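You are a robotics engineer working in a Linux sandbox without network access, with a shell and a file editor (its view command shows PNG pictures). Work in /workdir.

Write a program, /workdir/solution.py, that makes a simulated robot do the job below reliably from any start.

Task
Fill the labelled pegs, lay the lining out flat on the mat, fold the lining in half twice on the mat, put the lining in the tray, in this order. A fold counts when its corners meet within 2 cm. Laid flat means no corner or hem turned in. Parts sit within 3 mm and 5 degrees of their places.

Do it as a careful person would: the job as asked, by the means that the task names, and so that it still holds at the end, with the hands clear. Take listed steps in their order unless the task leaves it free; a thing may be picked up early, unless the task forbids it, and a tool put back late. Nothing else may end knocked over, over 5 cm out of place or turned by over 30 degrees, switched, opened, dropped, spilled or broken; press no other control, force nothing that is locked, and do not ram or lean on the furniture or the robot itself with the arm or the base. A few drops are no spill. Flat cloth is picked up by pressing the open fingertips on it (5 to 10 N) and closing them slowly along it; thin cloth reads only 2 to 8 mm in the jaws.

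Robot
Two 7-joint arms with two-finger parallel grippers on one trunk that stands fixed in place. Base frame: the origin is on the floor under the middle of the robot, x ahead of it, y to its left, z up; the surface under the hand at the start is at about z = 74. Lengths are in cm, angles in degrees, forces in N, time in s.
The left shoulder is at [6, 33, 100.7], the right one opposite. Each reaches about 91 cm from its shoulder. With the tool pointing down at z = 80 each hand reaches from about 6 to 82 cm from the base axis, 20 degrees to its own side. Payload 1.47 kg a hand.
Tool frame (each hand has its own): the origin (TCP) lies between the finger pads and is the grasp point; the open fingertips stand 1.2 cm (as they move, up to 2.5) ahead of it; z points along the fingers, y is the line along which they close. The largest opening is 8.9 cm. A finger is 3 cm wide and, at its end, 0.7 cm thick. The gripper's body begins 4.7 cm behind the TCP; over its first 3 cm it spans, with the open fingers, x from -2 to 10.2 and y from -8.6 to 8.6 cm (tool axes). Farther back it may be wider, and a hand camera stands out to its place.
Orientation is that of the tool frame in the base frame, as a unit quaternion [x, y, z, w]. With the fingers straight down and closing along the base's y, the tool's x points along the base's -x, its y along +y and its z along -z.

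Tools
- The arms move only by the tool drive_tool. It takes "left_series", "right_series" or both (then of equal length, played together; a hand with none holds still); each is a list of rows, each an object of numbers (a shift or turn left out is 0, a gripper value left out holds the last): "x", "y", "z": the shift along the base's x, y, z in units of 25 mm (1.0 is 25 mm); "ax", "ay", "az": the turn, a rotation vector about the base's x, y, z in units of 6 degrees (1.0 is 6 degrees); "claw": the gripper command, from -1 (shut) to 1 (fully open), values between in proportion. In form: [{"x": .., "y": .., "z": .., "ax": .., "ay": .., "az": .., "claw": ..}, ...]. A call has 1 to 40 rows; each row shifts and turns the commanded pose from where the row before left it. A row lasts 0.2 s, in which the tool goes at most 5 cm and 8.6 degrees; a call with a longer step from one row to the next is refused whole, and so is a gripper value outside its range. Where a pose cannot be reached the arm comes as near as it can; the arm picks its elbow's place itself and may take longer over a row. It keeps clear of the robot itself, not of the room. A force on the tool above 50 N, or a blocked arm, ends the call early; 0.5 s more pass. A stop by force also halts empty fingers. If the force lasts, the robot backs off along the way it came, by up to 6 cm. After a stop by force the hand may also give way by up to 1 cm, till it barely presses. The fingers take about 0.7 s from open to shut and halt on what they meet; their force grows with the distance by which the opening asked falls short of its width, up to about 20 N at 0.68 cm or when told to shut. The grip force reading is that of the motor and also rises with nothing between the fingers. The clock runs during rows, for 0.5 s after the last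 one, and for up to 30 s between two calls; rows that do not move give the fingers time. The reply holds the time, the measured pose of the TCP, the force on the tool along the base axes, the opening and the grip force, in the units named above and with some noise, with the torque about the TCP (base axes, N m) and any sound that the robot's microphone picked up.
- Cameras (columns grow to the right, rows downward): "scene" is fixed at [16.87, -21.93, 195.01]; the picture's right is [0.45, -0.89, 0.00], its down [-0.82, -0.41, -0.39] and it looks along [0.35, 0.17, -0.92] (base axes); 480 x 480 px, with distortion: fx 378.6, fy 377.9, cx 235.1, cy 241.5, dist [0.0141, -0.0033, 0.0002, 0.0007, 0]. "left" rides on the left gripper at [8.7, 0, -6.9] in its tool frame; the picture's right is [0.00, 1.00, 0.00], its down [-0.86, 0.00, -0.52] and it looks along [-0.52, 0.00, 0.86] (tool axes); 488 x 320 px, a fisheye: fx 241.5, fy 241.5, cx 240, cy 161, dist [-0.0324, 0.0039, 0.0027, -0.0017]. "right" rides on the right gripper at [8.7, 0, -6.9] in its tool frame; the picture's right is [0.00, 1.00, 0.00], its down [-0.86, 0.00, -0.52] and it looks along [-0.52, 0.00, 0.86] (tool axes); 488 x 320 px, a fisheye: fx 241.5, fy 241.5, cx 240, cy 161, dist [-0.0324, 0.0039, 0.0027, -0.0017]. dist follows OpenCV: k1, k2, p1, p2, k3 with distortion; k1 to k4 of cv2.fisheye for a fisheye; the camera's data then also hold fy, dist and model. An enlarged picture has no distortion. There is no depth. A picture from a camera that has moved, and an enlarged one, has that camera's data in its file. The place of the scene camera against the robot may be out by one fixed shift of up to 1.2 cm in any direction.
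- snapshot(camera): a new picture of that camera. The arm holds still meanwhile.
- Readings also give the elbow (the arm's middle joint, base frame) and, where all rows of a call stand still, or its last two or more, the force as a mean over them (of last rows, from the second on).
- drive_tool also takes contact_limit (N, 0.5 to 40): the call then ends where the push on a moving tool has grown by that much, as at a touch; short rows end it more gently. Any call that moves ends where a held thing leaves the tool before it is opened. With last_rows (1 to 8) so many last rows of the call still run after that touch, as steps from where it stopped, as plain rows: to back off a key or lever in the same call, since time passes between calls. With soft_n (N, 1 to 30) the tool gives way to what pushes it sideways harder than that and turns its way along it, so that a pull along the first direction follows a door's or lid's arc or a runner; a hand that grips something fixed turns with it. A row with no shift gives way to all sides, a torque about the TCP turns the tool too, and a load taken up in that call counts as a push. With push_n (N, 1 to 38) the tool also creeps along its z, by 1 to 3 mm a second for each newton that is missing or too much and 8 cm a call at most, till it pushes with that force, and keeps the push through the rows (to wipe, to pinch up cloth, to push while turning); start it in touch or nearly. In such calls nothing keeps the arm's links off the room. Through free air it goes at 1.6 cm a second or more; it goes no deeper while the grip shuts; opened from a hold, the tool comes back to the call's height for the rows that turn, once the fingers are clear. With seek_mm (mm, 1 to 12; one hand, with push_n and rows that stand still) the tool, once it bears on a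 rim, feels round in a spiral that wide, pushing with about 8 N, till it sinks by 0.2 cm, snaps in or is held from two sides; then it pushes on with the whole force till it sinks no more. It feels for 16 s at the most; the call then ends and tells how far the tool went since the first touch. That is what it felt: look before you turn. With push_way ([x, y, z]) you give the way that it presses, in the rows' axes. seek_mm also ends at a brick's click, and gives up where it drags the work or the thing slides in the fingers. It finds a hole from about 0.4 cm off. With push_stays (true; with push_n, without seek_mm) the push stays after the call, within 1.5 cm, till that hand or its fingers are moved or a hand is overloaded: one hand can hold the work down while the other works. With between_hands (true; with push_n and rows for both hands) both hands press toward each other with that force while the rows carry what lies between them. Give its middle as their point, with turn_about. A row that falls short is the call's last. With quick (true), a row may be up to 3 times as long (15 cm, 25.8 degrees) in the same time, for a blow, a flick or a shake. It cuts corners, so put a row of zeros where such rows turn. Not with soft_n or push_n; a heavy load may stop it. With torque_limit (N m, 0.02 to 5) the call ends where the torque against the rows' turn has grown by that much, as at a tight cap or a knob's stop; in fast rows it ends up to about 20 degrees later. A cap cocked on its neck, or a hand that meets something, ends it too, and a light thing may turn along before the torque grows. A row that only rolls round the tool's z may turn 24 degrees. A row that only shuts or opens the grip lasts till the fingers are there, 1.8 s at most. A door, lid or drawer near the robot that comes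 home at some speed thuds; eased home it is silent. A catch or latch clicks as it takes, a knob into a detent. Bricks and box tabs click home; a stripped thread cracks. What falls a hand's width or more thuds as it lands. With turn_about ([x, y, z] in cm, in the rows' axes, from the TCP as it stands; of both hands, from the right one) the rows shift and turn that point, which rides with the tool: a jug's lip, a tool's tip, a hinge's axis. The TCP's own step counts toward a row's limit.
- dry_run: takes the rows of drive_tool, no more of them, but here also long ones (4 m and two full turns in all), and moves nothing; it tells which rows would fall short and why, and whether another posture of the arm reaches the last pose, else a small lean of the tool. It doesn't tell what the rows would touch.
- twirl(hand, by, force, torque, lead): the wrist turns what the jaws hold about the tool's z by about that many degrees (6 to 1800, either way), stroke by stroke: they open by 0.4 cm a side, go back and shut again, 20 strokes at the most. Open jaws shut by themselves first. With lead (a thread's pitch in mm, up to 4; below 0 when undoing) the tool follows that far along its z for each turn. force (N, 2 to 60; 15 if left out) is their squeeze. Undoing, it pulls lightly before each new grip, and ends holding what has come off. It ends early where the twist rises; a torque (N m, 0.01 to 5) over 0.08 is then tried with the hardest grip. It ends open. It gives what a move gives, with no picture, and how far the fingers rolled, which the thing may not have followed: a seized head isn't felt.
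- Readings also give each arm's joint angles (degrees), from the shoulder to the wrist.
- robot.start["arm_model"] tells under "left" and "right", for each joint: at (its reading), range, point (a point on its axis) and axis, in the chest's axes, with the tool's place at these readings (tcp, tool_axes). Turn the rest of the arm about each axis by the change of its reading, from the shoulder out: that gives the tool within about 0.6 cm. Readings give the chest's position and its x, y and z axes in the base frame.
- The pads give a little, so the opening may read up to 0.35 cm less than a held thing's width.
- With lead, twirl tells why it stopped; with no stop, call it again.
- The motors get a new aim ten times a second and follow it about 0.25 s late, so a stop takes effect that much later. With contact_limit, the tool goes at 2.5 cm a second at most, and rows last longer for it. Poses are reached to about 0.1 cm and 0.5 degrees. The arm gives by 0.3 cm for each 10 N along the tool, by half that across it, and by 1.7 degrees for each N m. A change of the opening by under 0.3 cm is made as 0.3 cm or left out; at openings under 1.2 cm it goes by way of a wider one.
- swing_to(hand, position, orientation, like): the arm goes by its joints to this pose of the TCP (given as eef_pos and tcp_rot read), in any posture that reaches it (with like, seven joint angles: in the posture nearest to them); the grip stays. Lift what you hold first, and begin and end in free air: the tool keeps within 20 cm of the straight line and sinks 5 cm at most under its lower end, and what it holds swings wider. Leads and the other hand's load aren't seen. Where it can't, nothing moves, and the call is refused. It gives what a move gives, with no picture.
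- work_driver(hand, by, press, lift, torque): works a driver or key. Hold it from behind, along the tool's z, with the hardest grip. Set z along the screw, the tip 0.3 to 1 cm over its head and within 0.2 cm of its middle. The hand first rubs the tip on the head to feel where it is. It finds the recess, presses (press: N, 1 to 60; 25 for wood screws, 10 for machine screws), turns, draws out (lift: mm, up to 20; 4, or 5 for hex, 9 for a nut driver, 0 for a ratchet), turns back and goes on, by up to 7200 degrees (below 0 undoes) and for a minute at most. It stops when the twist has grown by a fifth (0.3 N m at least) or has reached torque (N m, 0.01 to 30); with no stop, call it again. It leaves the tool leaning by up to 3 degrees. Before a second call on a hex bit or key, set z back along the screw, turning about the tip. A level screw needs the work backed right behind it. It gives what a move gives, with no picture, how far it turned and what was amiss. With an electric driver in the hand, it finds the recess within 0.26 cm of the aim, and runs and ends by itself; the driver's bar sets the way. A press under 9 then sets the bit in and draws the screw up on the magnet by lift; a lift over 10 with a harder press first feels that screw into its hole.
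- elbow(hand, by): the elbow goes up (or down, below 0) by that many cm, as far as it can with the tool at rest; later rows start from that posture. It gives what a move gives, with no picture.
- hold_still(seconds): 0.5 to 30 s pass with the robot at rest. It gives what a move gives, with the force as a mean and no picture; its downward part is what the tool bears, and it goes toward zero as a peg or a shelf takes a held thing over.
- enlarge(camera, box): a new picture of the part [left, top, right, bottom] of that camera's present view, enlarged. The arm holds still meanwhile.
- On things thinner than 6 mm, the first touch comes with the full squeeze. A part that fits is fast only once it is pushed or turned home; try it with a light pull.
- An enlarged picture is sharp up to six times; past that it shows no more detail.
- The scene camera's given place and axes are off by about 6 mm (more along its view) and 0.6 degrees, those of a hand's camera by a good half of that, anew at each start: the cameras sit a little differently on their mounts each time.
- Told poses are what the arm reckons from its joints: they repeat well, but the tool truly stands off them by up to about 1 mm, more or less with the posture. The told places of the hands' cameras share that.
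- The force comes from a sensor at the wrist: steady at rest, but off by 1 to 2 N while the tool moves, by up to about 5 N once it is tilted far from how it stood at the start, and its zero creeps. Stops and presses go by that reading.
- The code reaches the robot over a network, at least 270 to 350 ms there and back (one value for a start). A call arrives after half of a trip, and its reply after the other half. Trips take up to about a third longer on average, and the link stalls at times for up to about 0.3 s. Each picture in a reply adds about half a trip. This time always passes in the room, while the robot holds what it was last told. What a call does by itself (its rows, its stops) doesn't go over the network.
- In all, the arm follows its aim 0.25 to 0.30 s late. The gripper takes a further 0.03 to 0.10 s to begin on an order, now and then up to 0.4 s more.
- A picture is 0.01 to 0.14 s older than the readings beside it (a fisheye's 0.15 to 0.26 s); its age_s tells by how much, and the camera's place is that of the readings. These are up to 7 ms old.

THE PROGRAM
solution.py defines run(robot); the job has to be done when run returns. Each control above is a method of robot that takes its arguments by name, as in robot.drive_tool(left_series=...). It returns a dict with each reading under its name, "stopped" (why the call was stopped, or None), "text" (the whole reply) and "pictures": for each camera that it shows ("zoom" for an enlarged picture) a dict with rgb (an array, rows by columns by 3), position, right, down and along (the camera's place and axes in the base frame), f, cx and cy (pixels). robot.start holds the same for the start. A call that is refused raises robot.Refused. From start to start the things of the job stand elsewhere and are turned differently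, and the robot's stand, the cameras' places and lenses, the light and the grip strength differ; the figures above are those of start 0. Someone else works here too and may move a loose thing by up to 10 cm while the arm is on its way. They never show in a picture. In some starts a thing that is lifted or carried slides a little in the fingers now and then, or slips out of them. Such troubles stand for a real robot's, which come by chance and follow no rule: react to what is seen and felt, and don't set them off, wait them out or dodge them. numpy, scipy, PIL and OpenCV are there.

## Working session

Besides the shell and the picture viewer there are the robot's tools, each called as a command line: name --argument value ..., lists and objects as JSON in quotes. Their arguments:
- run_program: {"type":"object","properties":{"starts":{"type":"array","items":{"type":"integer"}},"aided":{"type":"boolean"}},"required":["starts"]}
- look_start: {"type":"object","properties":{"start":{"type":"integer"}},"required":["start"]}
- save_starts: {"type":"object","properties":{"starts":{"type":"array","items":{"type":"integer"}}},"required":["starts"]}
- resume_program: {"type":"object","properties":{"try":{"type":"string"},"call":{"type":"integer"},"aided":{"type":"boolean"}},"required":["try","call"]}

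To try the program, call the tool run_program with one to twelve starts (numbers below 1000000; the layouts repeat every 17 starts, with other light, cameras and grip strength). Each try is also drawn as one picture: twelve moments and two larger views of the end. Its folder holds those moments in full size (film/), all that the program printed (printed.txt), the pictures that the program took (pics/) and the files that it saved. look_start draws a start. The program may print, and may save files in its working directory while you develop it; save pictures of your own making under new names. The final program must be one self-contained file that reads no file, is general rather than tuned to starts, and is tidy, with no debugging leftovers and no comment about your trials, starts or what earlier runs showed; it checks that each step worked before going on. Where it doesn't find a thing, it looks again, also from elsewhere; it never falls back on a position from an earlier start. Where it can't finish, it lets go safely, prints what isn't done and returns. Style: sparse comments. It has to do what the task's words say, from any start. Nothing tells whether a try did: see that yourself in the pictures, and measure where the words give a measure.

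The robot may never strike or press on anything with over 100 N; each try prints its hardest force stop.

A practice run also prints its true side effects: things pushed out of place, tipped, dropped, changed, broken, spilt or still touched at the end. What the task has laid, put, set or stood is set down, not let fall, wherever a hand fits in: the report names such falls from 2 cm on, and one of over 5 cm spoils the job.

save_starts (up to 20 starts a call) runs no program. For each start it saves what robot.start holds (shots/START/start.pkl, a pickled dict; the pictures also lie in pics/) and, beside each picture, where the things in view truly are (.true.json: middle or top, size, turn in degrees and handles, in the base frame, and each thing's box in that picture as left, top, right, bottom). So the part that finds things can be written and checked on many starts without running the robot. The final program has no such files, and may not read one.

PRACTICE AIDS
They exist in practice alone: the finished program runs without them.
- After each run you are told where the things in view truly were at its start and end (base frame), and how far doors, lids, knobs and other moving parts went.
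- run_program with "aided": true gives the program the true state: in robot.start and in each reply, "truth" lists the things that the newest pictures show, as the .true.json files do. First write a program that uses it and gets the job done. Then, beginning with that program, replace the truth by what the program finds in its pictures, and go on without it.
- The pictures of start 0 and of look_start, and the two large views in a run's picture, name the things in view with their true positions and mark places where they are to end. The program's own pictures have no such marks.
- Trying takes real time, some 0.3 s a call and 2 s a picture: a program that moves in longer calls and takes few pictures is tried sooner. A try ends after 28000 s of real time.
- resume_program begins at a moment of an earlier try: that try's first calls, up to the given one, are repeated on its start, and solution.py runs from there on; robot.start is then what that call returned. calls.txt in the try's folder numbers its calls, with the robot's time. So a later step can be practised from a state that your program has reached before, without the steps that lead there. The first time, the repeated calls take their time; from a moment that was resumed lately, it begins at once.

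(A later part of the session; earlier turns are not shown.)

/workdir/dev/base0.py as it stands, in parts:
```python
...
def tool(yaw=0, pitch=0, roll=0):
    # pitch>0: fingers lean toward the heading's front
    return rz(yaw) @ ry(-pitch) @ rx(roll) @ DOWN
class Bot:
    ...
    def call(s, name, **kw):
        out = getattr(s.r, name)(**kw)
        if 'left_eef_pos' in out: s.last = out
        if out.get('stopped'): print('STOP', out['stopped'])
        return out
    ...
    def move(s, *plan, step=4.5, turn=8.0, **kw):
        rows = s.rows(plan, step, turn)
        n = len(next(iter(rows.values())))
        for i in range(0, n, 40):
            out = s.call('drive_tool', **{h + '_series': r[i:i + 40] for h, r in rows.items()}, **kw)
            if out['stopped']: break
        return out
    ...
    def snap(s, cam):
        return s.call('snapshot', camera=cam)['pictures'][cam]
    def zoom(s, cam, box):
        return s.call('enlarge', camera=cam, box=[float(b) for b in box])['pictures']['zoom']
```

run_program --starts '[0]' --aided true

```text
start 0: the program ran to its end; ended at 7 s after 9 calls; force stops 0; side effects: none; picture: runs/002_start0/film.png
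truly, at the start (base frame, cm): spool of red thread middle [36.8, 11.4, 75.6], turned 52.0 degrees; roll of teal binding middle [26.4, 38.6, 75.5], turned -125.0 degrees; roll of black webbing middle [32.6, 28.5, 76.0], turned 158.0 degrees; lining middle [57.3, 28.3, 76.0], its own corners [[54.2, 32.3, 74.1], [47.8, 23.9, 75.5], [66.3, 27.6, 74.1], [61.6, 40.4, 74.1]], 24% lying open; mat top [54.5, -8.0, 74.0], turned -90.0 degrees; tray top [37.7, -42.0, 74.5], turned -90.0 degrees; trimmings board middle [30.0, 25.5, 74.4], turned -90.0 degrees; leaflet middle [74.5, -19.9, 87.3], turned -85.0 degrees; tray middle [41.5, -42.0, 76.5], turned -90.0 degrees
truly, at the end (base frame, cm): spool of red thread middle [36.8, 11.4, 75.6], turned 52.0 degrees; roll of teal binding middle [26.4, 38.6, 75.5], turned -125.0 degrees; roll of black webbing middle [32.6, 28.5, 76.0], turned 158.0 degrees; lining middle [57.3, 28.3, 76.0], its own corners [[54.2, 32.3, 74.1], [47.8, 23.9, 75.5], [66.3, 27.6, 74.1], [61.6, 40.4, 74.1]], 24% lying open; mat top [54.5, -8.0, 74.0], turned -90.0 degrees; tray top [37.7, -42.0, 74.5], turned -90.0 degrees; tray middle [41.5, -42.0, 76.5], turned -90.0 degrees; trimmings board middle [30.0, 25.5, 74.4], turned -90.0 degrees; leaflet middle [74.5, -19.9, 87.3], turned -85.0 degrees; teal cord lock barrel middle [56.0, -74.5, 76.4], turned -90.0 degrees; red cord lock barrel middle [62.0, -74.5, 76.4], turned -90.0 degrees; barrel block middle [62.0, -74.5, 74.6], turned -90.0 degrees; black cord lock barrel middle [68.0, -74.5, 76.4], turned -90.0 degrees
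ze': [42.0, 19.3, 26.5], 'yaw': -85.0, 'tilt': 0, 'foot_top_z': [74.0, 100.5]}, {'name': 'teal cord lock barrel', 'centre': [56.0, -74.5, 76.4], 'size': [2.2, 2.1, 3.3], 'yaw': -90.0, 'tilt': 0, 'foot_top_z': [74.8, 78.1]}, {'name': 'red cord lock barrel', 'centre': [62.0, -74.5, 76.4], 'size': [2.2, 2.1, 3.3], 'yaw': -90.0, 'tilt': 0, 'foot_top_z': [74.8, 78.1]}, {'name': 'barrel block', 'centre': [62.0, -74.5, 74.6], 'size': [6.2, 18.0, 1.2], 'yaw': -90.0, 'tilt': 0, 'foot_top_z': [74.0, 75.2]}, {'name': 'black cord lock barrel', 'centre': [68.0, -74.5, 76.4], 'size': [2.2, 2.1, 3.3], 'yaw': -90.0, 'tilt': 0, 'foot_top_z': [74.8, 78.1]}], 'pictures': {}}
[{'name': 'spool of red thread', 'centre': [36.8, 11.4, 75.6], 'size': [3.4, 3.4, 5.0], 'yaw': 52.0, 'tilt': 90, 'foot_top_z': [73.2, 78.0]}, {'name': 'roll of teal binding', 'centre': [26.4, 38.6, 75.5], 'size': [5.2, 5.2, 2.0], 'yaw': -125.0, 'tilt': 13, 'foot_top_z': [73.8, 77.3]}, {'name': 'roll of black webbing', 'centre': [32.6, 28.5, 76.0], 'size': [5.6, 5.6, 2.5], 'yaw': 158.0, 'tilt': 0, 'foot_top_z': [74.8, 77.3]}, {'name': 'lining', 'centre': [57.3, 28.3, 76.0], 'corners': [[47.8, 29.0, 74.9], [59.6, 18.2, 75.8], [69.0, 27.7, 74.5], [61.6, 40.4, 74.1]], 'top_z': 80.7, 'own_corners': [[54.2, 32.3, 74.1], [47.8, 23.9, 75.5], [66.3, 27.6, 74.1], [61.6, 40.4, 74.1]], 'lies_open': 0.24}, {'name': 'mat', 'top': [54.5, -8.0, 74.0], 'size': [104.0, 64.0], 'yaw': -90.0}, {'name': 'tray', 'top': [37.7, -42.0, 74.5], 'size': [24.0, 21.3], 'yaw': -90.0}, {'name': 'tray', 'centre': [41.5, -42.0, 76.5], 'size': [25.0, 30.0, 5.0], 'yaw': -90.0, 'tilt': 0, 'foot_top_z': [74.0, 79.0]}, {'name': 'trimmings board', 'centre': [30.0, 25.5, 74.4], 'size': [24.0, 7.5, 0.8], 'yaw': -90.0, 'tilt': 0, 'foot_top_z': [74.0, 74.8]}, {'name':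 'leaflet', 'centre': [74.5, -19.9, 87.3], 'size': [42.0, 19.3, 26.5], 'yaw': -85.0, 'tilt': 0, 'foot_top_z': [74.0, 100.5]}, {'name': 'teal cord lock barrel', 'centre': [56.0, -74.5, 76.4], 'size': [2.2, 2.1, 3.3], 'yaw': -90.0, 'tilt': 0, 'foot_top_z': [74.8, 78.1]}, {'name': 'red cord lock barrel', 'centre': [62.0, -74.5, 76.4], 'size': [2.2, 2.1, 3.3], 'yaw': -90.0, 'tilt': 0, 'foot_top_z': [74.8, 78.1]}, {'name': 'barrel block', 'centre': [62.0, -74.5, 74.6], 'size': [6.2, 18.0, 1.2], 'yaw': -90.0, 'tilt': 0, 'foot_top_z': [74.0, 75.2]}, {'name': 'black cord lock barrel', 'centre': [68.0, -74.5, 76.4], 'size': [2.2, 2.1, 3.3], 'yaw': -90.0, 'tilt': 0, 'foot_top_z': [74.8, 78.1]}]
```

```bash
cd /workdir; ls -R runs/002_start0; cat runs/002_start0/calls.txt; cut -c1-700 runs/002_start0/printed.txt
```

```text
runs/002_start0:
calls.txt
film
film.png
pics
printed.txt
solution.py

runs/002_start0/film:
00_0s.png
01_0s.png
02_0s.png
03_6s.png
04_6s.png
05_6s.png
06_6s.png
07_6s.png
08_6s.png
09_7s.png
10_7s.png
11_7s.png

runs/002_start0/pics:
000_left.json
000_left.png
000_right.json
000_right.png
000_scene.json
000_scene.png
002_right.json
002_right.png
003_zoom.json
003_zoom.png
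004_left.json
004_left.png
005_zoom.json
005_zoom.png
008_right.json
008_right.png
009_zoom.json
009_zoom.png
1 1.8 s drive_tool
2 2.1 s snapshot
3 2.6 s enlarge
4 3.1 s snapshot
5 3.6 s enlarge
6 5.8 s drive_tool
7 6.1 s snapshot
8 6.6 s enlarge
9 7.1 s dry_run
time_s: 1.8
left_eef_pos: [36.05, 22.0, 88.01]
left_tcp_rot: [-0.001, 0.976, 0.001, -0.216]
left_wrist_force: [0.3, 0.0, 0.7]
left_torque: [0.0, -0.01, 0.01]
left_grip_width: 8.88
left_finger_force: 0.1
left_joint angles: [83.6, -5.8, -67.2, 133.4, 2.1, 72.8, -163.3]
left_elbow: [10.71, 34.5, 130.09]
right_eef_pos: [42.02, -20.03, 102.02]
right_tcp_rot: [-0.002, 0.991, 0.0, 0.132]
right_wrist_force: [-0.2, 0.0, 0.0]
right_torque: [0.0, -0.03, -0.01]
right_grip_width: 8.88
right_finger_force: 0.1
right_joint angles: [24.2, -29.6, -1.2, 140.0, -7.8, 55.7, -153.5]
right_elbow: [-3.01, -37.08, 128.8]
left joints allow a turn about the tool's z of: [80.0, -340.0]
right joints allow a turn about the tool's z of: [360.0, -70.0]
chest position: [-0.02, -0.02, 100.69]
chest axes: [[1.0, -0.0001, 0.0], [0.0001, 1.0, 0.0002], [0.0, -0.0002, 1.0]]
dict_keys(['stopped', 'text', 'time_s', 'left_eef_pos', 'left_tcp_rot', 'left_wrist_force', 'left_torque', 'left_grip_width', 'left_finger_force', 'left_joint angles', 'left_elbow', 'right_eef_pos', 'right_tcp_rot', 'right_wrist_force', 'right_torque', 'right_grip_width', 'right_finger_force', 'right_joint angles', 'right_elbow', "left joints allow a turn about the tool's z of", "right joints allow a turn about the tool's z of", 'chest position', 'chest axes', 'truth', 'pictures']) dict_keys([]) 1.000669002532959
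{'position': array([ 31.76, -20.03, 106.49]), 'right': array([-0.,  1., -0.]), 'down': array([0.69, 0.  , 0.72]), 'along': array([ 0.72,  0.  , -0.69]), 'f': 266.6, 'cx': 243.8, 'cy': 203.0, 'age_s': 0.227, 'rgb': (488, 488, 3)}
{'position': array([30.96, 22.  , 97.9 ]), 'right': array([0., 1., 0.]), 'down': array([ 0.99, -0.  ,  0.11]), 'along': array([ 0.11,  0.  , -0.99]), 'f': 657.9, 'cx': 243.8, 'cy': 312.0, 'age_s': 0.225, 'rgb': (488, 488, 3)}
time_s: 5.8
left_eef_pos: [36.05, 22.05, 87.99]
left_tcp_rot: [0.0, 0.976, 0.0, -0.216]
left_wrist_force: [0.3, 0.1, 0.2]
left_torque: [-0.01, 0.02, 0.02]
left_grip_width: 8.88
left_finger_force: 0.0
left_joint angles: [83.5, -6.1, -67.0, 133.5, 1.8, 72.7, -163.2]
left_elbow: [10.72, 34.61, 130.11]
right_eef_pos: [48.01, -41.99, 90.0]
right_tcp_rot: [0.0, 1.0, -0.001, -0.004]
right_wrist_force: [0.3, 0.1, -0.2]
right_torque: [-0.01, 0.03, 0.0]
right_grip_width: 8.88
right_finger_force: 0.1
right_joint angles: [72.2, -17.4, -81.1, 130.5, -21.4, 54.7, -175.5]
right_elbow: [8.5, -42.2, 128.89]
right joints allow a turn about the tool's z of: [360.0, -30.0]
chest position: [0.01, 0.0, 100.69]
chest axes: [[1.0, 0.0, -0.0002], [0.0, 1.0, 0.0], [0.0002, 0.0, 1.0]]
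{'position': array([ 39.3 , -41.94,  97.03]), 'right': array([ 0.,  1., -0.]), 'down': array([ 0.86, -0.  ,  0.51]), 'along': array([ 0.51, -0.  , -0.86]), 'f': 471.1, 'cx': 243.8, 'cy': 246.3, 'age_s': 0.235, 'rgb': (488, 488, 3)}
{'stopped': None, 'text': 'right hand would fall short: row 4 (row 4: the arm would meet the other arm; short by 8.4 cm and 0.0 degrees; no clear posture reaches the last pose from here; it does with the tool turned by [-11.0, -11.0, 0.0] degrees about the base axes)', 'right hand would fall short': 'row 4 (row 4: the arm would meet the other arm; short by 8.4 cm and 0.0 degrees; no clear posture reaches the last pose from here; it does with the tool turned by [-11.0, -11.0, 0.0] degrees about the base axes)', 'truth': [{'name': 'spool of red thread', 'centre': [36.8, 11.4, 75.6], 'size': [3.4, 3.4, 5.0], 'yaw': 52.0, 'tilt': 90, 'foot_top_z': [73.2, 78.0]}, {'name': 'roll of teal binding', 
[{'name': 'spool of red thread', 'centre': [36.8, 11.4, 75.6], 'size': [3.4, 3.4, 5.0], 'yaw': 52.0, 'tilt': 90, 'foot_top_z': [73.2, 78.0]}, {'name': 'roll of teal binding', 'centre': [26.4, 38.6, 75.5], 'size': [5.2, 5.2, 2.0], 'yaw': -125.0, 'tilt': 13, 'foot_top_z': [73.8, 77.3]}, {'name': 'roll of black webbing', 'centre': [32.6, 28.5, 76.0], 'size': [5.6, 5.6, 2.5], 'yaw': 158.0, 'tilt': 0, 'foot_top_z': [74.8, 77.3]}, {'name': 'lining', 'centre': [57.3, 28.3, 76.0], 'corners': [[47.8, 29.0, 74.9], [59.6, 18.2, 75.8], [69.0, 27.7, 74.5], [61.6, 40.4, 74.1]], 'top_z': 80.7, 'own_corners': [[54.2, 32.3, 74.1], [47.8, 23.9, 75.5], [66.3, 27.6, 74.1], [61.6, 40.4, 74.1]], 'lies_open': 0.24
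```

```bash
cd /workdir; cat > dev/mont.py <<'EOF'
import sys, cv2, numpy as np, glob
# mont.py out cols scale files...
out, cols, sc = sys.argv[1], int(sys.argv[2]), float(sys.argv[3])
fs = sys.argv[4:]
ims = []
for f in fs:
    im = cv2.imread(f)
    im = cv2.resize(im, None, fx=sc, fy=sc, interpolation=cv2.INTER_AREA if sc < 1 else cv2.INTER_CUBIC)
    cv2.putText(im, f.split('/')[-1][:-4], (3, 12), cv2.FONT_HERSHEY_SIMPLEX, 0.4, (255, 255, 255), 1)
    ims.append(im)
H = max(i.shape[0] for i in ims); W = max(i.shape[1] for i in ims)
rows = (len(ims) + cols - 1) // cols
M = np.zeros((rows * H, cols * W, 3), np.uint8)
for k, im in enumerate(ims):
    M[k // cols * H:k // cols * H + im.shape[0], k % cols * W:k % cols * W + im.shape[1]] = im
cv2.imwrite(out, M)
EOF
python3 dev/mont.py tmp/a.png 3 1 runs/002_start0/pics/00{2,4,8}_{right,left}.png runs/002_start0/pics/00*_zoom.png 2>/dev/null || python3 dev/mont.py tmp/a.png 3 1 runs/002_start0/pics/{002_right,004_left,008_right}.png runs/002_start0/pics/00*_zoom.png
```

```text
(no output)
```

View /workdir/tmp/a.png

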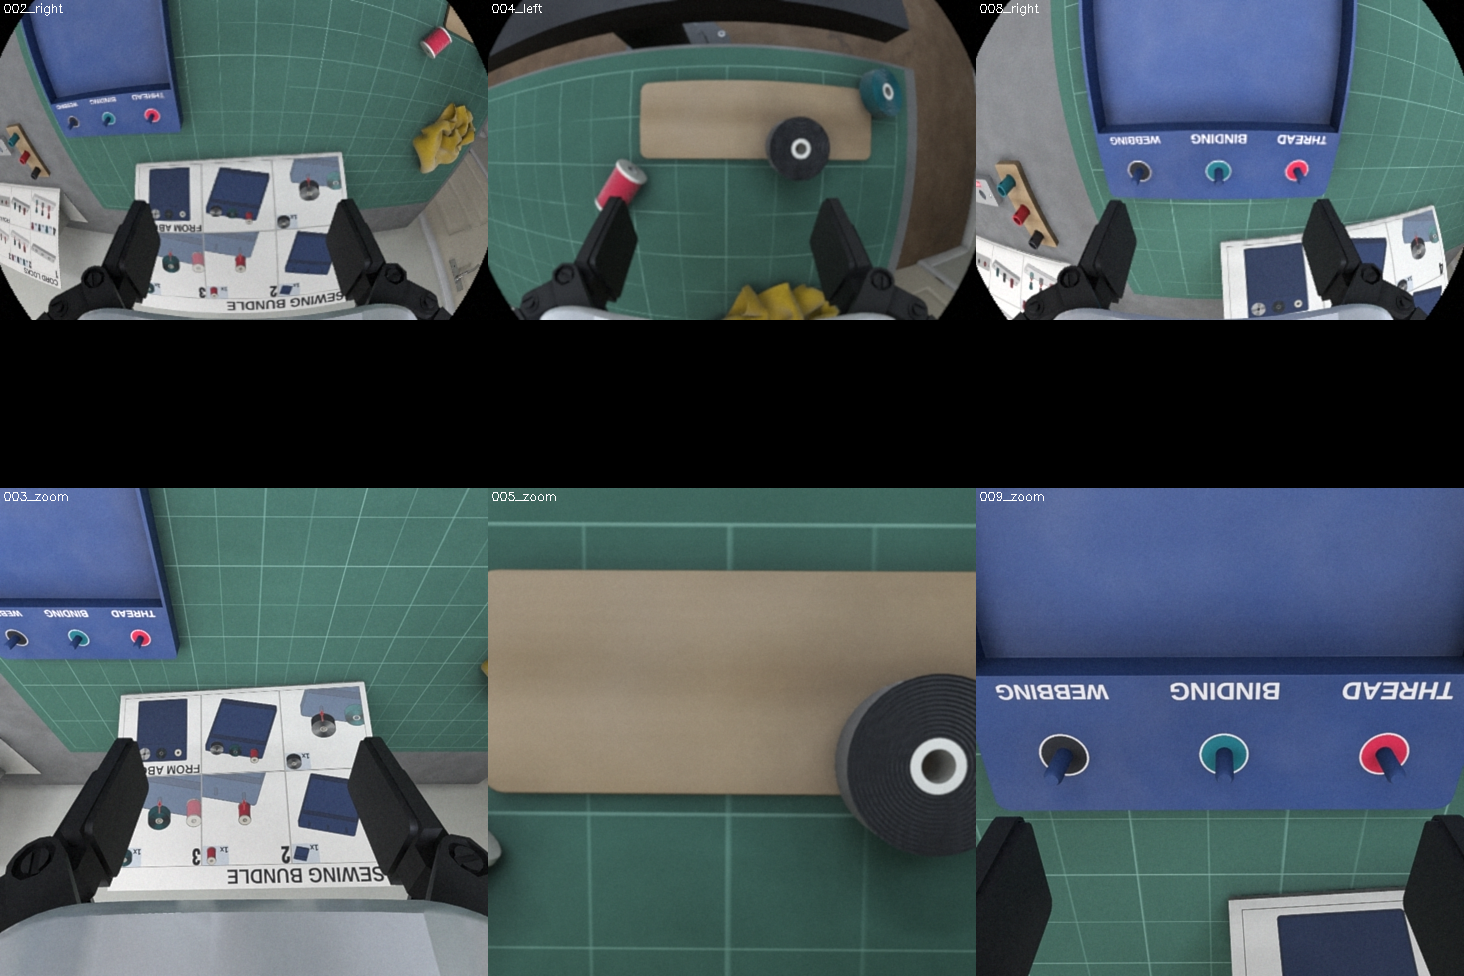

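```bash
cd /workdir/dev; cat > e2.py <<'EOF'
def lin(b):
    return [t for t in b.last['truth'] if t['name']=='lining']
def rep(b,h,tag=''):
    o=b.last
    print(tag,'t',o['time_s'],'p',o[h+'_eef_pos'],'F',o[h+'_wrist_force'],'w',o[h+'_grip_width'],o[h+'_finger_force'],[(l['own_corners'],l['lies_open'],l['top_z']) for l in lin(b)], round(time.time()-T0,1))
T0=time.time()
def run(robot):
    b = Bot(robot)
    b.move({'left': ([58,28,92], tool(0,-20)), 'right':([40,-20,100],tool(0))})
    b.zoom('left', [110, 20, 370, 280])
    c=np.array(lin(b)[0]['own_corners'][3])
    rep(b,'left')
    m=np.array(lin(b)[0]['centre'])
    d=(m-c)[:2]; d/=np.linalg.norm(d)
    p=c[:2]+d*2
    b.move({'left': ([*p,82], tool(0), -0.1)})
    b.move({'left': ([*p,77.5], tool(0))})
    rep(b,'left')
    b.snap('left')
    b.move({'left': ([*p,74], tool(0))}, step=0.4, contact_limit=4)
    rep(b,'left')
    o=b.call('drive_tool', left_series=[{}]*3+[{'claw':c} for c in np.linspace(-0.1,-1,10)]+[{}]*2, push_n=7)
    print(o['text'])
    rep(b,'left')
    b.snap('left')
    b.move({'left': ([*p,85], tool(0))})
    rep(b,'left')
    b.snap('left')
    b.move({'left': ([48,12,124], tool(0))},step=3)
    rep(b,'left')
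    b.move({'right': ([38,-25,100], tool(70,50))})
    rep(b,'left')
    b.snap('right')
    b.snap('scene')
    b.snap('left')
    b.call('hold_still',seconds=2)
    rep(b,'left')
    b.snap('right')
EOF
cat base0.py e2.py > ../solution.py
```

```text
(no output)
```

run_program --starts '[0]' --aided true

```text
start 0: the program ran to its end; ended at 28 s after 17 calls; force stops 0; side effects: none; picture: runs/003_start0/film.png
truly, at the start (base frame, cm): spool of red thread middle [36.8, 11.4, 75.6], turned 52.0 degrees; roll of teal binding middle [26.4, 38.6, 75.5], turned -125.0 degrees; roll of black webbing middle [32.6, 28.5, 76.0], turned 158.0 degrees; lining middle [57.3, 28.3, 76.0], its own corners [[54.2, 32.3, 74.1], [47.8, 23.9, 75.5], [66.3, 27.6, 74.1], [61.6, 40.4, 74.1]], 24% lying open; mat top [54.5, -8.0, 74.0], turned -90.0 degrees; tray top [37.7, -42.0, 74.5], turned -90.0 degrees; trimmings board middle [30.0, 25.5, 74.4], turned -90.0 degrees; leaflet middle [74.5, -19.9, 87.3], turned -85.0 degrees; tray middle [41.5, -42.0, 76.5], turned -90.0 degrees
truly, at the end (base frame, cm): spool of red thread middle [36.8, 11.4, 75.6], turned 52.0 degrees; roll of teal binding middle [26.4, 38.6, 75.5], turned -125.0 degrees; roll of black webbing middle [32.6, 28.5, 76.0], turned 158.0 degrees; lining middle [57.5, 29.1, 75.9], its own corners [[54.2, 32.3, 74.1], [47.8, 23.8, 75.5], [66.5, 27.7, 74.1], [61.7, 41.8, 74.1]], 26% lying open; mat top [54.5, -8.0, 74.0], turned -90.0 degrees; tray top [37.7, -42.0, 74.5], turned -90.0 degrees; tray middle [41.5, -42.0, 76.5], turned -90.0 degrees; leaflet middle [74.5, -19.9, 87.3], turned -85.0 degrees
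 t 2.3 p [58.1, 27.98, 92.0] F [0.6, 0.2, 0.2] w 8.88 0.1 [([[54.2, 32.3, 74.1], [47.8, 23.9, 75.5], [66.3, 27.6, 74.1], [61.6, 40.4, 74.1]], 0.24, 80.7)] 3.0
 t 6.5 p [60.91, 38.49, 77.5] F [0.0, 0.2, 0.1] w 4.0 0.0 [([[54.2, 32.2, 74.1], [47.8, 23.9, 75.5], [66.3, 27.6, 74.1], [61.5, 40.3, 74.1]], 0.24, 80.7)] 7.8
STOP stopped in row 4 (left hand): the force on the tool changed by as much as was asked; the commanded pose now lies on the row's line, as far along as the tool got
 t 8.6 p [61.0, 38.48, 76.8] F [-0.1, 0.2, 1.5] w 4.0 0.1 [([[54.2, 32.2, 74.1], [47.8, 23.9, 75.5], [66.4, 27.5, 74.1], [61.5, 40.3, 74.1]], 0.25, 80.7)] 14.0
time_s: 13.5
left_eef_pos: [61.1, 38.34, 76.78]
left_tcp_rot: [-0.001, 1.0, -0.003, 0.004]
left_wrist_force: [-0.8, -1.2, 6.9]
left_mean force: [-0.33, -1.06, 6.58]
left_torque: [-0.03, -0.05, 0.0]
left_grip_width: 0.0
left_finger_force: 16.4
left_joint angles: [116.8, -68.6, -105.2, 103.5, -71.6, 70.6, -145.5]
left_elbow: [23.1, 55.49, 110.1]
right_eef_pos: [39.99, -20.0, 99.99]
right_tcp_rot: [0.0, 1.0, 0.0, 0.0]
right_wrist_force: [0.0, 0.0, 0.2]
right_mean force: [0.06, -0.08, 0.07]
right_torque: [0.01, 0.01, 0.0]
right_grip_width: 8.88
right_finger_force: 0.3
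right_joint angles: [24.1, -21.6, -2.7, 132.9, -1.1, 68.7, -158.1]
right_elbow: [0.69, -35.6, 129.9]
left joints allow a turn about the tool's z of: [30.0, -350.0]
chest position: [-0.02, -0.01, 100.69]
chest axes: [[1.0, 0.0, 0.0002], [0.0, 1.0, 0.0001], [-0.0002, -0.0001, 1.0]]
 t 13.5 p [61.1, 38.34, 76.78] F [-0.8, -1.2, 6.9] w 0.0 16.4 [([[54.2, 32.3, 74.1], [47.8, 23.8, 75.5], [66.5, 27.7, 74.1], [62.0, 41.6, 74.1]], 0.26, 81.0)] 25.5
 t 15.3 p [60.78, 38.72, 84.6] F [0.0, 0.1, 0.0] w 0.0 16.5 [([[54.2, 32.3, 74.1], [47.8, 23.8, 75.5], [66.5, 27.7, 74.1], [61.7, 41.8, 74.1]], 0.26, 80.9)] 29.2
 t 20.2 p [48.01, 11.94, 123.98] F [0.0, 0.2, -0.1] w 0.0 16.3 [([[54.2, 32.3, 74.1], [47.8, 23.8, 75.5], [66.5, 27.7, 74.1], [61.7, 41.8, 74.1]], 0.26, 80.9)] 33.0
 t 23.2 p [48.05, 11.96, 123.98] F [0.1, 0.1, 0.1] w 0.0 16.1 [([[54.2, 32.3, 74.1], [47.8, 23.8, 75.5], [66.5, 27.7, 74.1], [61.7, 41.8, 74.1]], 0.26, 80.9)] 35.4
 t 27.5 p [48.04, 11.95, 123.99] F [0.1, 0.1, 0.1] w 0.0 16.8 [([[54.2, 32.3, 74.1], [47.8, 23.8, 75.5], [66.5, 27.7, 74.1], [61.7, 41.8, 74.1]], 0.26, 80.9)] 39.6
```

```bash
cd /workdir; ls runs/003_start0/pics/*.png; python3 dev/mont.py tmp/a.png 3 1 $(ls runs/003_start0/pics/*.png | grep -v 000_ | head -6)
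```

```text
runs/003_start0/pics/000_left.png
runs/003_start0/pics/000_right.png
runs/003_start0/pics/000_scene.png
runs/003_start0/pics/002_zoom.png
runs/003_start0/pics/006_left.png
runs/003_start0/pics/010_left.png
runs/003_start0/pics/012_left.png
runs/003_start0/pics/016_right.png
runs/003_start0/pics/017_scene.png
runs/003_start0/pics/018_left.png
runs/003_start0/pics/020_right.png
```

View /workdir/tmp/a.png

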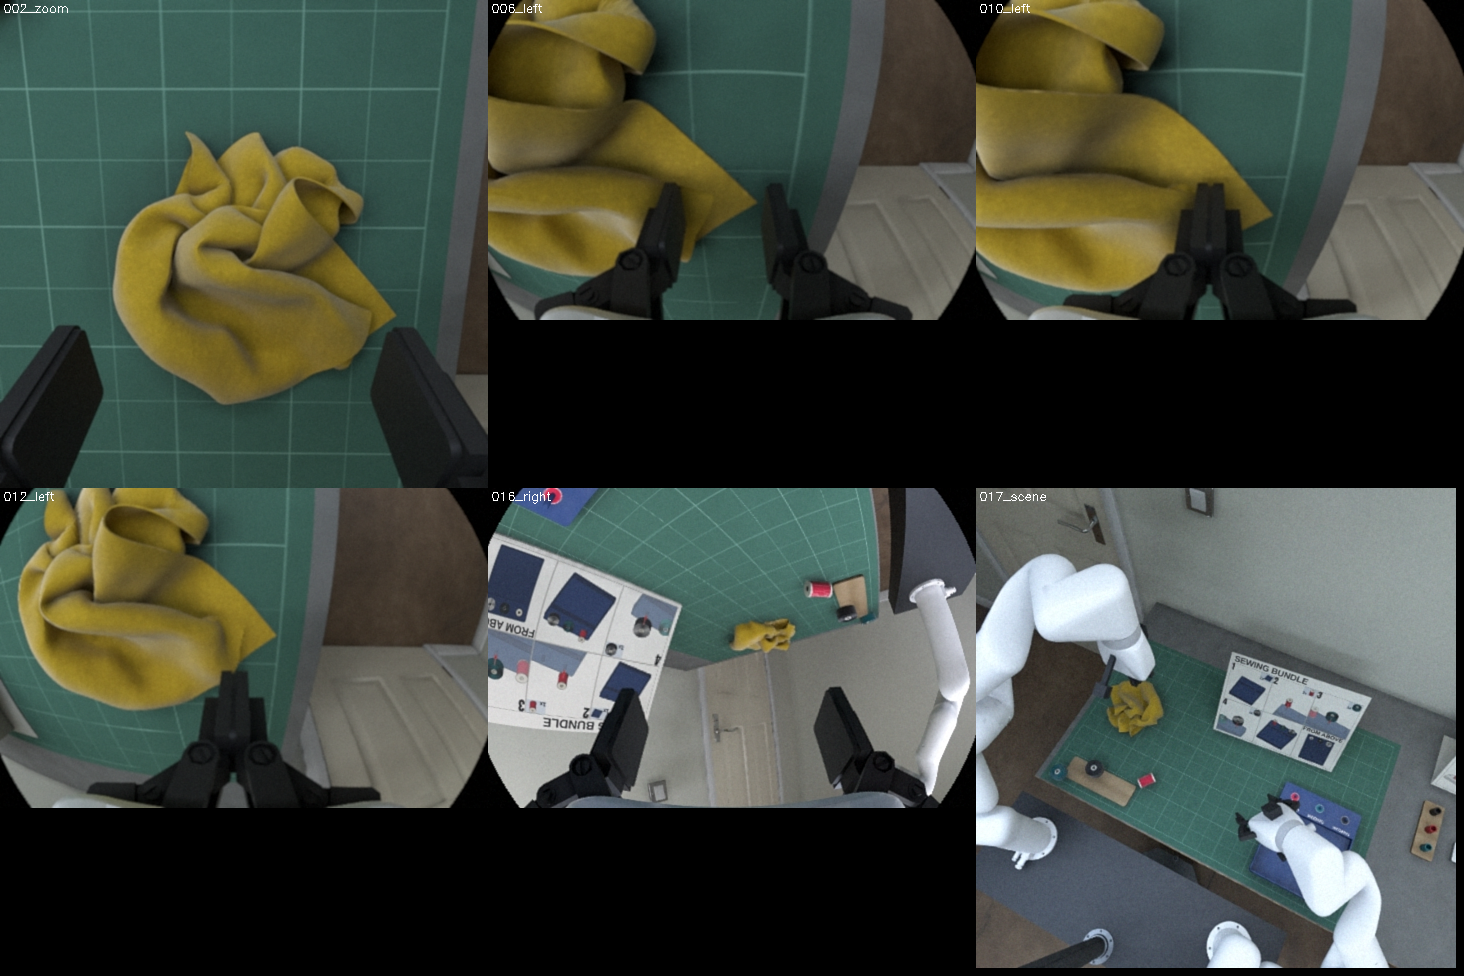

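```bash
cd /workdir/dev; cat >> base0.py <<'EOF'
T0=time.time()
def lin(b):
    return [t for t in b.last.get('truth',[]) if t['name']=='lining']
def rep(b,h,tag=''):
    o=b.last
    print(tag,'t',o['time_s'],'p',o[h+'_eef_pos'],'F',o[h+'_wrist_force'],'w',o[h+'_grip_width'],o[h+'_finger_force'],[(l['own_corners'],l['lies_open']) for l in lin(b)], round(time.time()-T0,1))
def claw(w): return float(np.clip(w/8.9*2-1,-1,1))
def pinch(b,h,p,yaw=0,w=4.0,push=7,hi=84,n=10,R=None):
    R = tool(yaw) if R is None else R
    b.move({h: ([*p[:2],hi], R, claw(w))},{h: ([*p[:2],77.8], R)})
    b.move({h: ([*p[:2],74], R)}, step=0.4, contact_limit=3)
    rep(b,h,'touch')
    o=b.call('drive_tool', **{h+'_series':[{}]*2+[{'claw':c} for c in np.linspace(claw(w),-1,n)]+[{}]*2}, push_n=push)
    rep(b,h,'pinched')
EOF
cat > e2.py <<'EOF'
def run(robot):
    b = Bot(robot)
    b.move({'left': ([58,28,92], tool(0,0)), 'right':([40,-20,100],tool(0))})
    pinch(b,'left',[50.5,25],yaw=-90,w=4)
    b.snap('left')
    b.move({'left': ([50.5,25,90], None)},step=3)
    rep(b,'left')
    b.snap('left')
    b.move({'left': ([48,15,124], tool(0))},step=3)
    rep(b,'left')
    b.move({'right': ([38,-25,105], tool(75,80))})
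    rep(b,'left')
    b.snap('right')
    b.snap('scene')
    b.snap('left')
    b.call('hold_still',seconds=2)
    rep(b,'left')
    b.snap('right')
EOF
cat base0.py e2.py > ../solution.py
```

```text
(no output)
```

run_program --starts '[0]' --aided true

```text
start 0: the program ran to its end; ended at 23 s after 14 calls; force stops 0; side effects: none; picture: runs/004_start0/film.png
truly, at the start (base frame, cm): spool of red thread middle [36.8, 11.4, 75.6], turned 52.0 degrees; roll of teal binding middle [26.4, 38.6, 75.5], turned -125.0 degrees; roll of black webbing middle [32.6, 28.5, 76.0], turned 158.0 degrees; lining middle [57.3, 28.3, 76.0], its own corners [[54.2, 32.3, 74.1], [47.8, 23.9, 75.5], [66.3, 27.6, 74.1], [61.6, 40.4, 74.1]], 24% lying open; mat top [54.5, -8.0, 74.0], turned -90.0 degrees; tray top [37.7, -42.0, 74.5], turned -90.0 degrees; trimmings board middle [30.0, 25.5, 74.4], turned -90.0 degrees; leaflet middle [74.5, -19.9, 87.3], turned -85.0 degrees; tray middle [41.5, -42.0, 76.5], turned -90.0 degrees
truly, at the end (base frame, cm): spool of red thread middle [36.8, 11.4, 75.6], turned 52.0 degrees; roll of teal binding middle [26.4, 38.6, 75.5], turned -125.0 degrees; roll of black webbing middle [32.6, 28.5, 76.0], turned 158.0 degrees; lining middle [57.3, 28.3, 76.0], its own corners [[54.2, 32.3, 74.1], [47.8, 23.9, 75.5], [66.3, 27.6, 74.1], [61.6, 40.4, 74.1]], 24% lying open; mat top [54.5, -8.0, 74.0], turned -90.0 degrees; tray top [37.7, -42.0, 74.5], turned -90.0 degrees; tray middle [41.5, -42.0, 76.5], turned -90.0 degrees; leaflet middle [74.5, -19.9, 87.3], turned -85.0 degrees
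touch t 7.0 p [53.39, 26.3, 87.01] F [-0.1, 0.4, -0.1] w 4.0 0.1 [([[54.2, 32.3, 74.1], [47.8, 23.9, 75.5], [66.3, 27.6, 74.1], [61.6, 40.4, 74.1]], 0.24)] 5.2
pinched t 8.9 p [53.38, 26.34, 85.54] F [0.2, 0.1, 0.0] w 3.11 0.1 [([[54.2, 32.3, 74.1], [47.8, 23.9, 75.5], [66.3, 27.6, 74.1], [61.6, 40.4, 74.1]], 0.24)] 6.6
 t 11.4 p [50.64, 24.95, 90.11] F [0.1, 0.1, 0.0] w 3.11 0.1 [([[54.2, 32.3, 74.1], [47.8, 23.9, 75.5], [66.3, 27.6, 74.1], [61.6, 40.4, 74.1]], 0.24)] 9.0
 t 15.4 p [47.88, 15.0, 123.97] F [-0.2, -0.3, 0.2] w 3.11 0.2 [([[54.2, 32.3, 74.1], [47.8, 23.9, 75.5], [66.3, 27.6, 74.1], [61.6, 40.4, 74.1]], 0.24)] 12.5
 t 18.4 p [47.92, 15.04, 123.94] F [-0.1, 0.0, 0.1] w 3.11 0.0 [([[54.2, 32.3, 74.1], [47.8, 23.9, 75.5], [66.3, 27.6, 74.1], [61.6, 40.4, 74.1]], 0.24)] 14.5
 t 22.7 p [47.92, 15.04, 123.94] F [-0.1, 0.1, 0.0] w 3.11 0.0 [([[54.2, 32.3, 74.1], [47.8, 23.9, 75.5], [66.3, 27.6, 74.1], [61.6, 40.4, 74.1]], 0.24)] 19.2
```

```bash
cd /workdir/dev; cat > e2.py <<'EOF'
def run(robot):
    b = Bot(robot)
    b.move({'left': ([58,28,92], tool(0,0)), 'right':([40,-20,100],tool(0))})
    pinch(b,'left',[50.5,25],yaw=10,w=5)
    b.snap('left')
    b.move({'left': ([50.5,25,90], None)},step=3)
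    rep(b,'left')
    b.snap('left')
    b.move({'left': ([48,15,124], tool(0))},step=3)
    rep(b,'left')
    b.move({'right': ([38,-25,105], tool(60,70))})
    rep(b,'left')
    print(b.last['text'])
    b.snap('right')
    b.snap('scene')
    b.snap('left')
    b.call('hold_still',seconds=2)
    rep(b,'left')
    b.snap('right')
EOF
cat base0.py e2.py > ../solution.py
```

```text
(no output)
```

run_program --starts '[0]' --aided true

```text
start 0: the program ran to its end; ended at 24 s after 14 calls; force stops 0; side effects: bundle lining is still touched; picture: runs/005_start0/film.png
truly, at the start (base frame, cm): spool of red thread middle [36.8, 11.4, 75.6], turned 52.0 degrees; roll of teal binding middle [26.4, 38.6, 75.5], turned -125.0 degrees; roll of black webbing middle [32.6, 28.5, 76.0], turned 158.0 degrees; lining middle [57.3, 28.3, 76.0], its own corners [[54.2, 32.3, 74.1], [47.8, 23.9, 75.5], [66.3, 27.6, 74.1], [61.6, 40.4, 74.1]], 24% lying open; mat top [54.5, -8.0, 74.0], turned -90.0 degrees; tray top [37.7, -42.0, 74.5], turned -90.0 degrees; trimmings board middle [30.0, 25.5, 74.4], turned -90.0 degrees; leaflet middle [74.5, -19.9, 87.3], turned -85.0 degrees; tray middle [41.5, -42.0, 76.5], turned -90.0 degrees
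truly, at the end (base frame, cm): spool of red thread middle [36.8, 11.4, 75.6], turned 52.0 degrees; roll of teal binding middle [26.4, 38.6, 75.5], turned -125.0 degrees; roll of black webbing middle [32.6, 28.5, 76.0], turned 158.0 degrees; lining middle [49.9, 15.1, 100.0], its own corners [[50.5, 12.1, 86.6], [45.4, 14.6, 123.9], [44.9, 14.3, 96.9], [55.5, 18.1, 76.7]], 14% lying open; mat top [54.5, -8.0, 74.0], turned -90.0 degrees; tray top [37.7, -42.0, 74.5], turned -90.0 degrees; tray middle [41.5, -42.0, 76.5], turned -90.0 degrees; leaflet middle [74.5, -19.9, 87.3], turned -85.0 degrees
STOP stopped in row 5 (left hand): the force on the tool changed by as much as was asked; the commanded pose now lies on the row's line, as far along as the tool got
touch t 6.0 p [50.54, 25.04, 76.61] F [-0.3, 0.3, 1.3] w 5.0 0.1 [([[54.2, 32.4, 74.1], [48.0, 23.4, 75.8], [66.3, 27.6, 74.1], [61.6, 40.4, 74.1]], 0.25)] 8.2
pinched t 10.1 p [50.64, 25.05, 76.76] F [-0.2, 2.0, 7.3] w 1.07 18.6 [([[54.4, 31.7, 74.1], [48.1, 24.2, 76.4], [66.3, 27.6, 74.1], [61.6, 40.4, 74.1]], 0.24)] 17.1
 t 12.5 p [50.29, 25.02, 89.65] F [0.0, 0.0, -0.6] w 1.04 18.1 [([[52.3, 30.7, 74.1], [47.8, 24.1, 89.3], [66.1, 26.4, 74.1], [61.6, 40.4, 74.1]], 0.26)] 24.0
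 t 16.3 p [47.96, 15.05, 123.94] F [0.1, 0.0, -0.6] w 1.04 17.5 [([[49.2, 12.3, 86.5], [45.3, 14.6, 123.9], [44.2, 13.9, 97.0], [55.5, 17.9, 76.7]], 0.15)] 33.9
 t 19.4 p [47.98, 15.1, 123.95] F [0.0, 0.1, -0.4] w 1.04 17.9 [([[51.2, 11.4, 86.8], [45.4, 14.6, 123.9], [44.9, 14.2, 97.0], [56.1, 17.3, 76.8]], 0.15)] 39.7
time_s: 19.4
left_eef_pos: [47.98, 15.1, 123.95]
left_tcp_rot: [-0.002, 1.0, -0.002, 0.001]
left_wrist_force: [0.0, 0.1, -0.4]
left_torque: [-0.02, 0.0, -0.01]
left_grip_width: 1.04
left_finger_force: 17.9
left_joint angles: [17.4, 7.0, 6.5, 62.2, -0.7, 110.8, -156.2]
left_elbow: [14.19, 29.79, 129.19]
right_eef_pos: [38.35, -23.88, 104.25]
right_tcp_rot: [-0.343, 0.804, 0.242, 0.42]
right_wrist_force: [1.1, -1.6, -0.5]
right_torque: [0.17, 0.05, 0.24]
right_grip_width: 8.88
right_finger_force: 0.0
right_joint angles: [68.2, -116.0, -61.8, 163.3, -68.2, 64.8, -175.4]
right_elbow: [0.09, -60.19, 90.09]
right hand out of reach, approached as far as the arm can: row 11 (row 11: joint 2, 7 at its end (1 is at the shoulder); short by 0.6 cm and 7.0 degrees)
right joints allow a turn about the tool's z of: [360.0, 0.0]
chest position: [0.0, 0.0, 100.69]
chest axes: [[1.0, 0.0001, 0.0], [-0.0001, 1.0, 0.0], [0.0, 0.0, 1.0]]
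 t 23.6 p [47.98, 15.09, 123.95] F [-0.1, 0.2, -0.3] w 1.04 17.8 [([[50.6, 12.1, 86.6], [45.4, 14.6, 123.9], [44.6, 14.5, 97.0], [55.6, 18.3, 76.8]], 0.15)] 50.4
```

```bash
cd /workdir; python3 dev/mont.py tmp/a.png 3 1 $(ls runs/005_start0/pics/*.png | grep -v 000_ | head -6)
```

```text
(no output)
```

View /workdir/tmp/a.png

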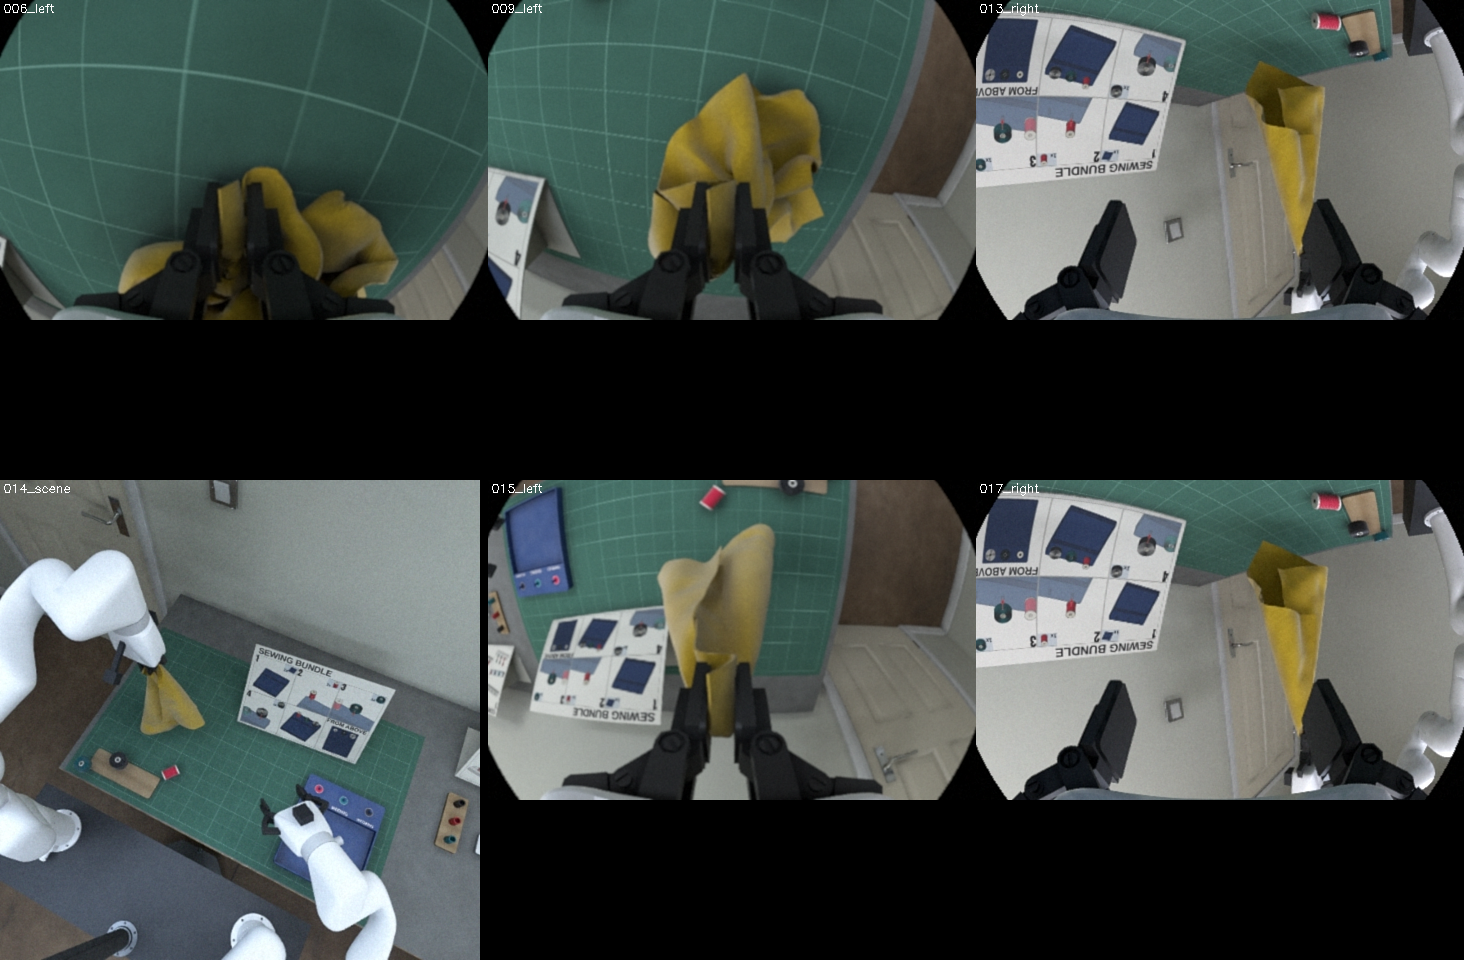

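```bash
cd /workdir/dev; cat ../runs/005_start0/calls.txt | tr '\n' ';'; cat > e2.py <<'EOF'
def run(robot):
    b = Bot(robot)
    b.move({'right':([40,-30,100],tool(0))})
    b.move({'left': ([44,0,122], tool(0))},{'left': ([46,8,100], tool(0))},{'left': ([47,34,80], tool(0))},step=3)
    rep(b,'left')
    b.move({'right':([45,-5,105],tool(0,-20))})
    b.snap('right')
    rep(b,'left')
    C=np.array(lin(b)[0]['own_corners'])
    c=C[3]; d=(C[1]-c)[:2]; d/=np.linalg.norm(d)
    p=c[:2]+2.5*d
    pinch(b,'right',p,yaw=0,w=4)
    b.snap('right')
    b.move({'right': ([*p,82], None)},step=2)
    rep(b,'right')
    b.snap('right')
    b.move({'right': ([45,-27,105], None),'left':([45,16,105],None)},step=3)
    rep(b,'right');rep(b,'left')
    b.snap('scene')
EOF
cat base0.py e2.py > ../solution.py
```

```text
1 2.3 s drive_tool;2 4.1 s drive_tool;3 6.0 s drive_tool;4 10.1 s drive_tool;5 10.4 s snapshot;6 12.5 s drive_tool;7 12.8 s snapshot;8 16.3 s drive_tool;9 19.4 s drive_tool;10 19.7 s snapshot;11 20.2 s snapshot;12 20.7 s snapshot;13 23.6 s hold_still;14 24.0 s snapshot;
```

resume_program --try "005_start0" --call 8 --aided true

```text
start 0: the program ran to its end; ended at 41 s after 12 calls; force stops 1, the hardest at 50 N; side effects: bundle lining is still touched; picture: runs/006_start0/film.png
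truly, at the start (base frame, cm): spool of red thread middle [36.8, 11.4, 75.6], turned 52.0 degrees; roll of teal binding middle [26.4, 38.6, 75.5], turned -125.0 degrees; roll of black webbing middle [32.6, 28.5, 76.0], turned 158.0 degrees; lining middle [57.3, 28.3, 76.0], its own corners [[54.2, 32.3, 74.1], [47.8, 23.9, 75.5], [66.3, 27.6, 74.1], [61.6, 40.4, 74.1]], 24% lying open; mat top [54.5, -8.0, 74.0], turned -90.0 degrees; tray top [37.7, -42.0, 74.5], turned -90.0 degrees; trimmings board middle [30.0, 25.5, 74.4], turned -90.0 degrees; leaflet middle [74.5, -19.9, 87.3], turned -85.0 degrees; tray middle [41.5, -42.0, 76.5], turned -90.0 degrees
truly, at the end (base frame, cm): spool of red thread middle [36.8, 11.4, 75.6], turned 52.0 degrees; roll of teal binding middle [26.4, 38.6, 75.5], turned -125.0 degrees; roll of black webbing middle [32.6, 28.5, 76.0], turned 158.0 degrees; lining middle [46.8, 7.7, 79.2], its own corners [[50.7, -3.7, 74.2], [42.8, 20.2, 97.5], [38.4, 8.8, 74.8], [50.8, -5.7, 74.2]], 29% lying open; mat top [54.5, -8.0, 74.0], turned -90.0 degrees; tray top [37.7, -42.0, 74.5], turned -90.0 degrees; trimmings board middle [30.0, 25.5, 74.4], turned -90.0 degrees; leaflet middle [74.5, -19.9, 87.3], turned -85.0 degrees; tray middle [41.5, -42.0, 76.5], turned -90.0 degrees
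 t 23.8 p [47.01, 33.89, 79.99] F [0.1, -0.2, 0.0] w 0.3 2.7 [([[50.7, 4.4, 74.2], [44.2, 33.6, 79.6], [39.4, 11.6, 75.6], [51.7, 3.8, 74.1]], 0.31)] 50.3
 t 25.9 p [47.05, 33.95, 80.01] F [-0.1, 0.0, -0.1] w 0.3 2.7 [([[50.7, 4.4, 74.2], [44.3, 33.7, 79.7], [39.4, 11.6, 75.6], [51.7, 3.8, 74.1]], 0.31)] 57.1
STOP stopped in row 5 (right hand): the force on the tool changed by as much as was asked; the commanded pose now lies on the row's line, as far along as the tool got
touch t 30.6 p [51.13, 6.18, 76.96] F [0.5, 0.3, 1.6] w 4.03 0.9 [([[50.3, 3.6, 74.3], [44.3, 33.7, 79.7], [39.2, 11.7, 75.5], [51.6, 3.8, 74.1]], 0.31)] 68.5
pinched t 34.5 p [51.22, 6.37, 76.98] F [0.8, 1.2, 7.2] w 0.89 12.2 [([[50.5, 4.6, 74.2], [44.3, 33.7, 79.6], [39.4, 11.6, 75.6], [51.6, 3.7, 74.1]], 0.31)] 84.3
 t 36.5 p [50.95, 5.94, 81.47] F [0.3, 0.0, -0.3] w 0.37 2.1 [([[50.5, 4.5, 78.3], [44.3, 33.7, 79.6], [39.5, 11.5, 75.4], [51.6, 3.6, 74.1]], 0.3)] 95.5
STOP stopped in row 12 (right hand): the force on the tool passed its limit at 50 N (the readings are from after the stop); the commanded pose is now the measured one
 t 40.3 p [46.5, -14.84, 97.83] F [0.4, -0.8, -0.1] w 0.0 16.4 [([[50.7, -3.7, 74.2], [42.9, 20.1, 97.7], [38.5, 8.8, 74.8], [50.8, -5.7, 74.2]], 0.29)] 111.5
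 t 40.3 p [45.57, 20.12, 97.77] F [0.1, 0.2, 1.0] w 0.22 20.1 [([[50.7, -3.7, 74.2], [42.9, 20.1, 97.7], [38.5, 8.8, 74.8], [50.8, -5.7, 74.2]], 0.29)] 111.5
```

```bash
cd /workdir; python3 dev/mont.py tmp/a.png 2 1 $(ls runs/006_start0/pics/*.png | grep -v 000_ | tail -4)
```

```text
(no output)
```

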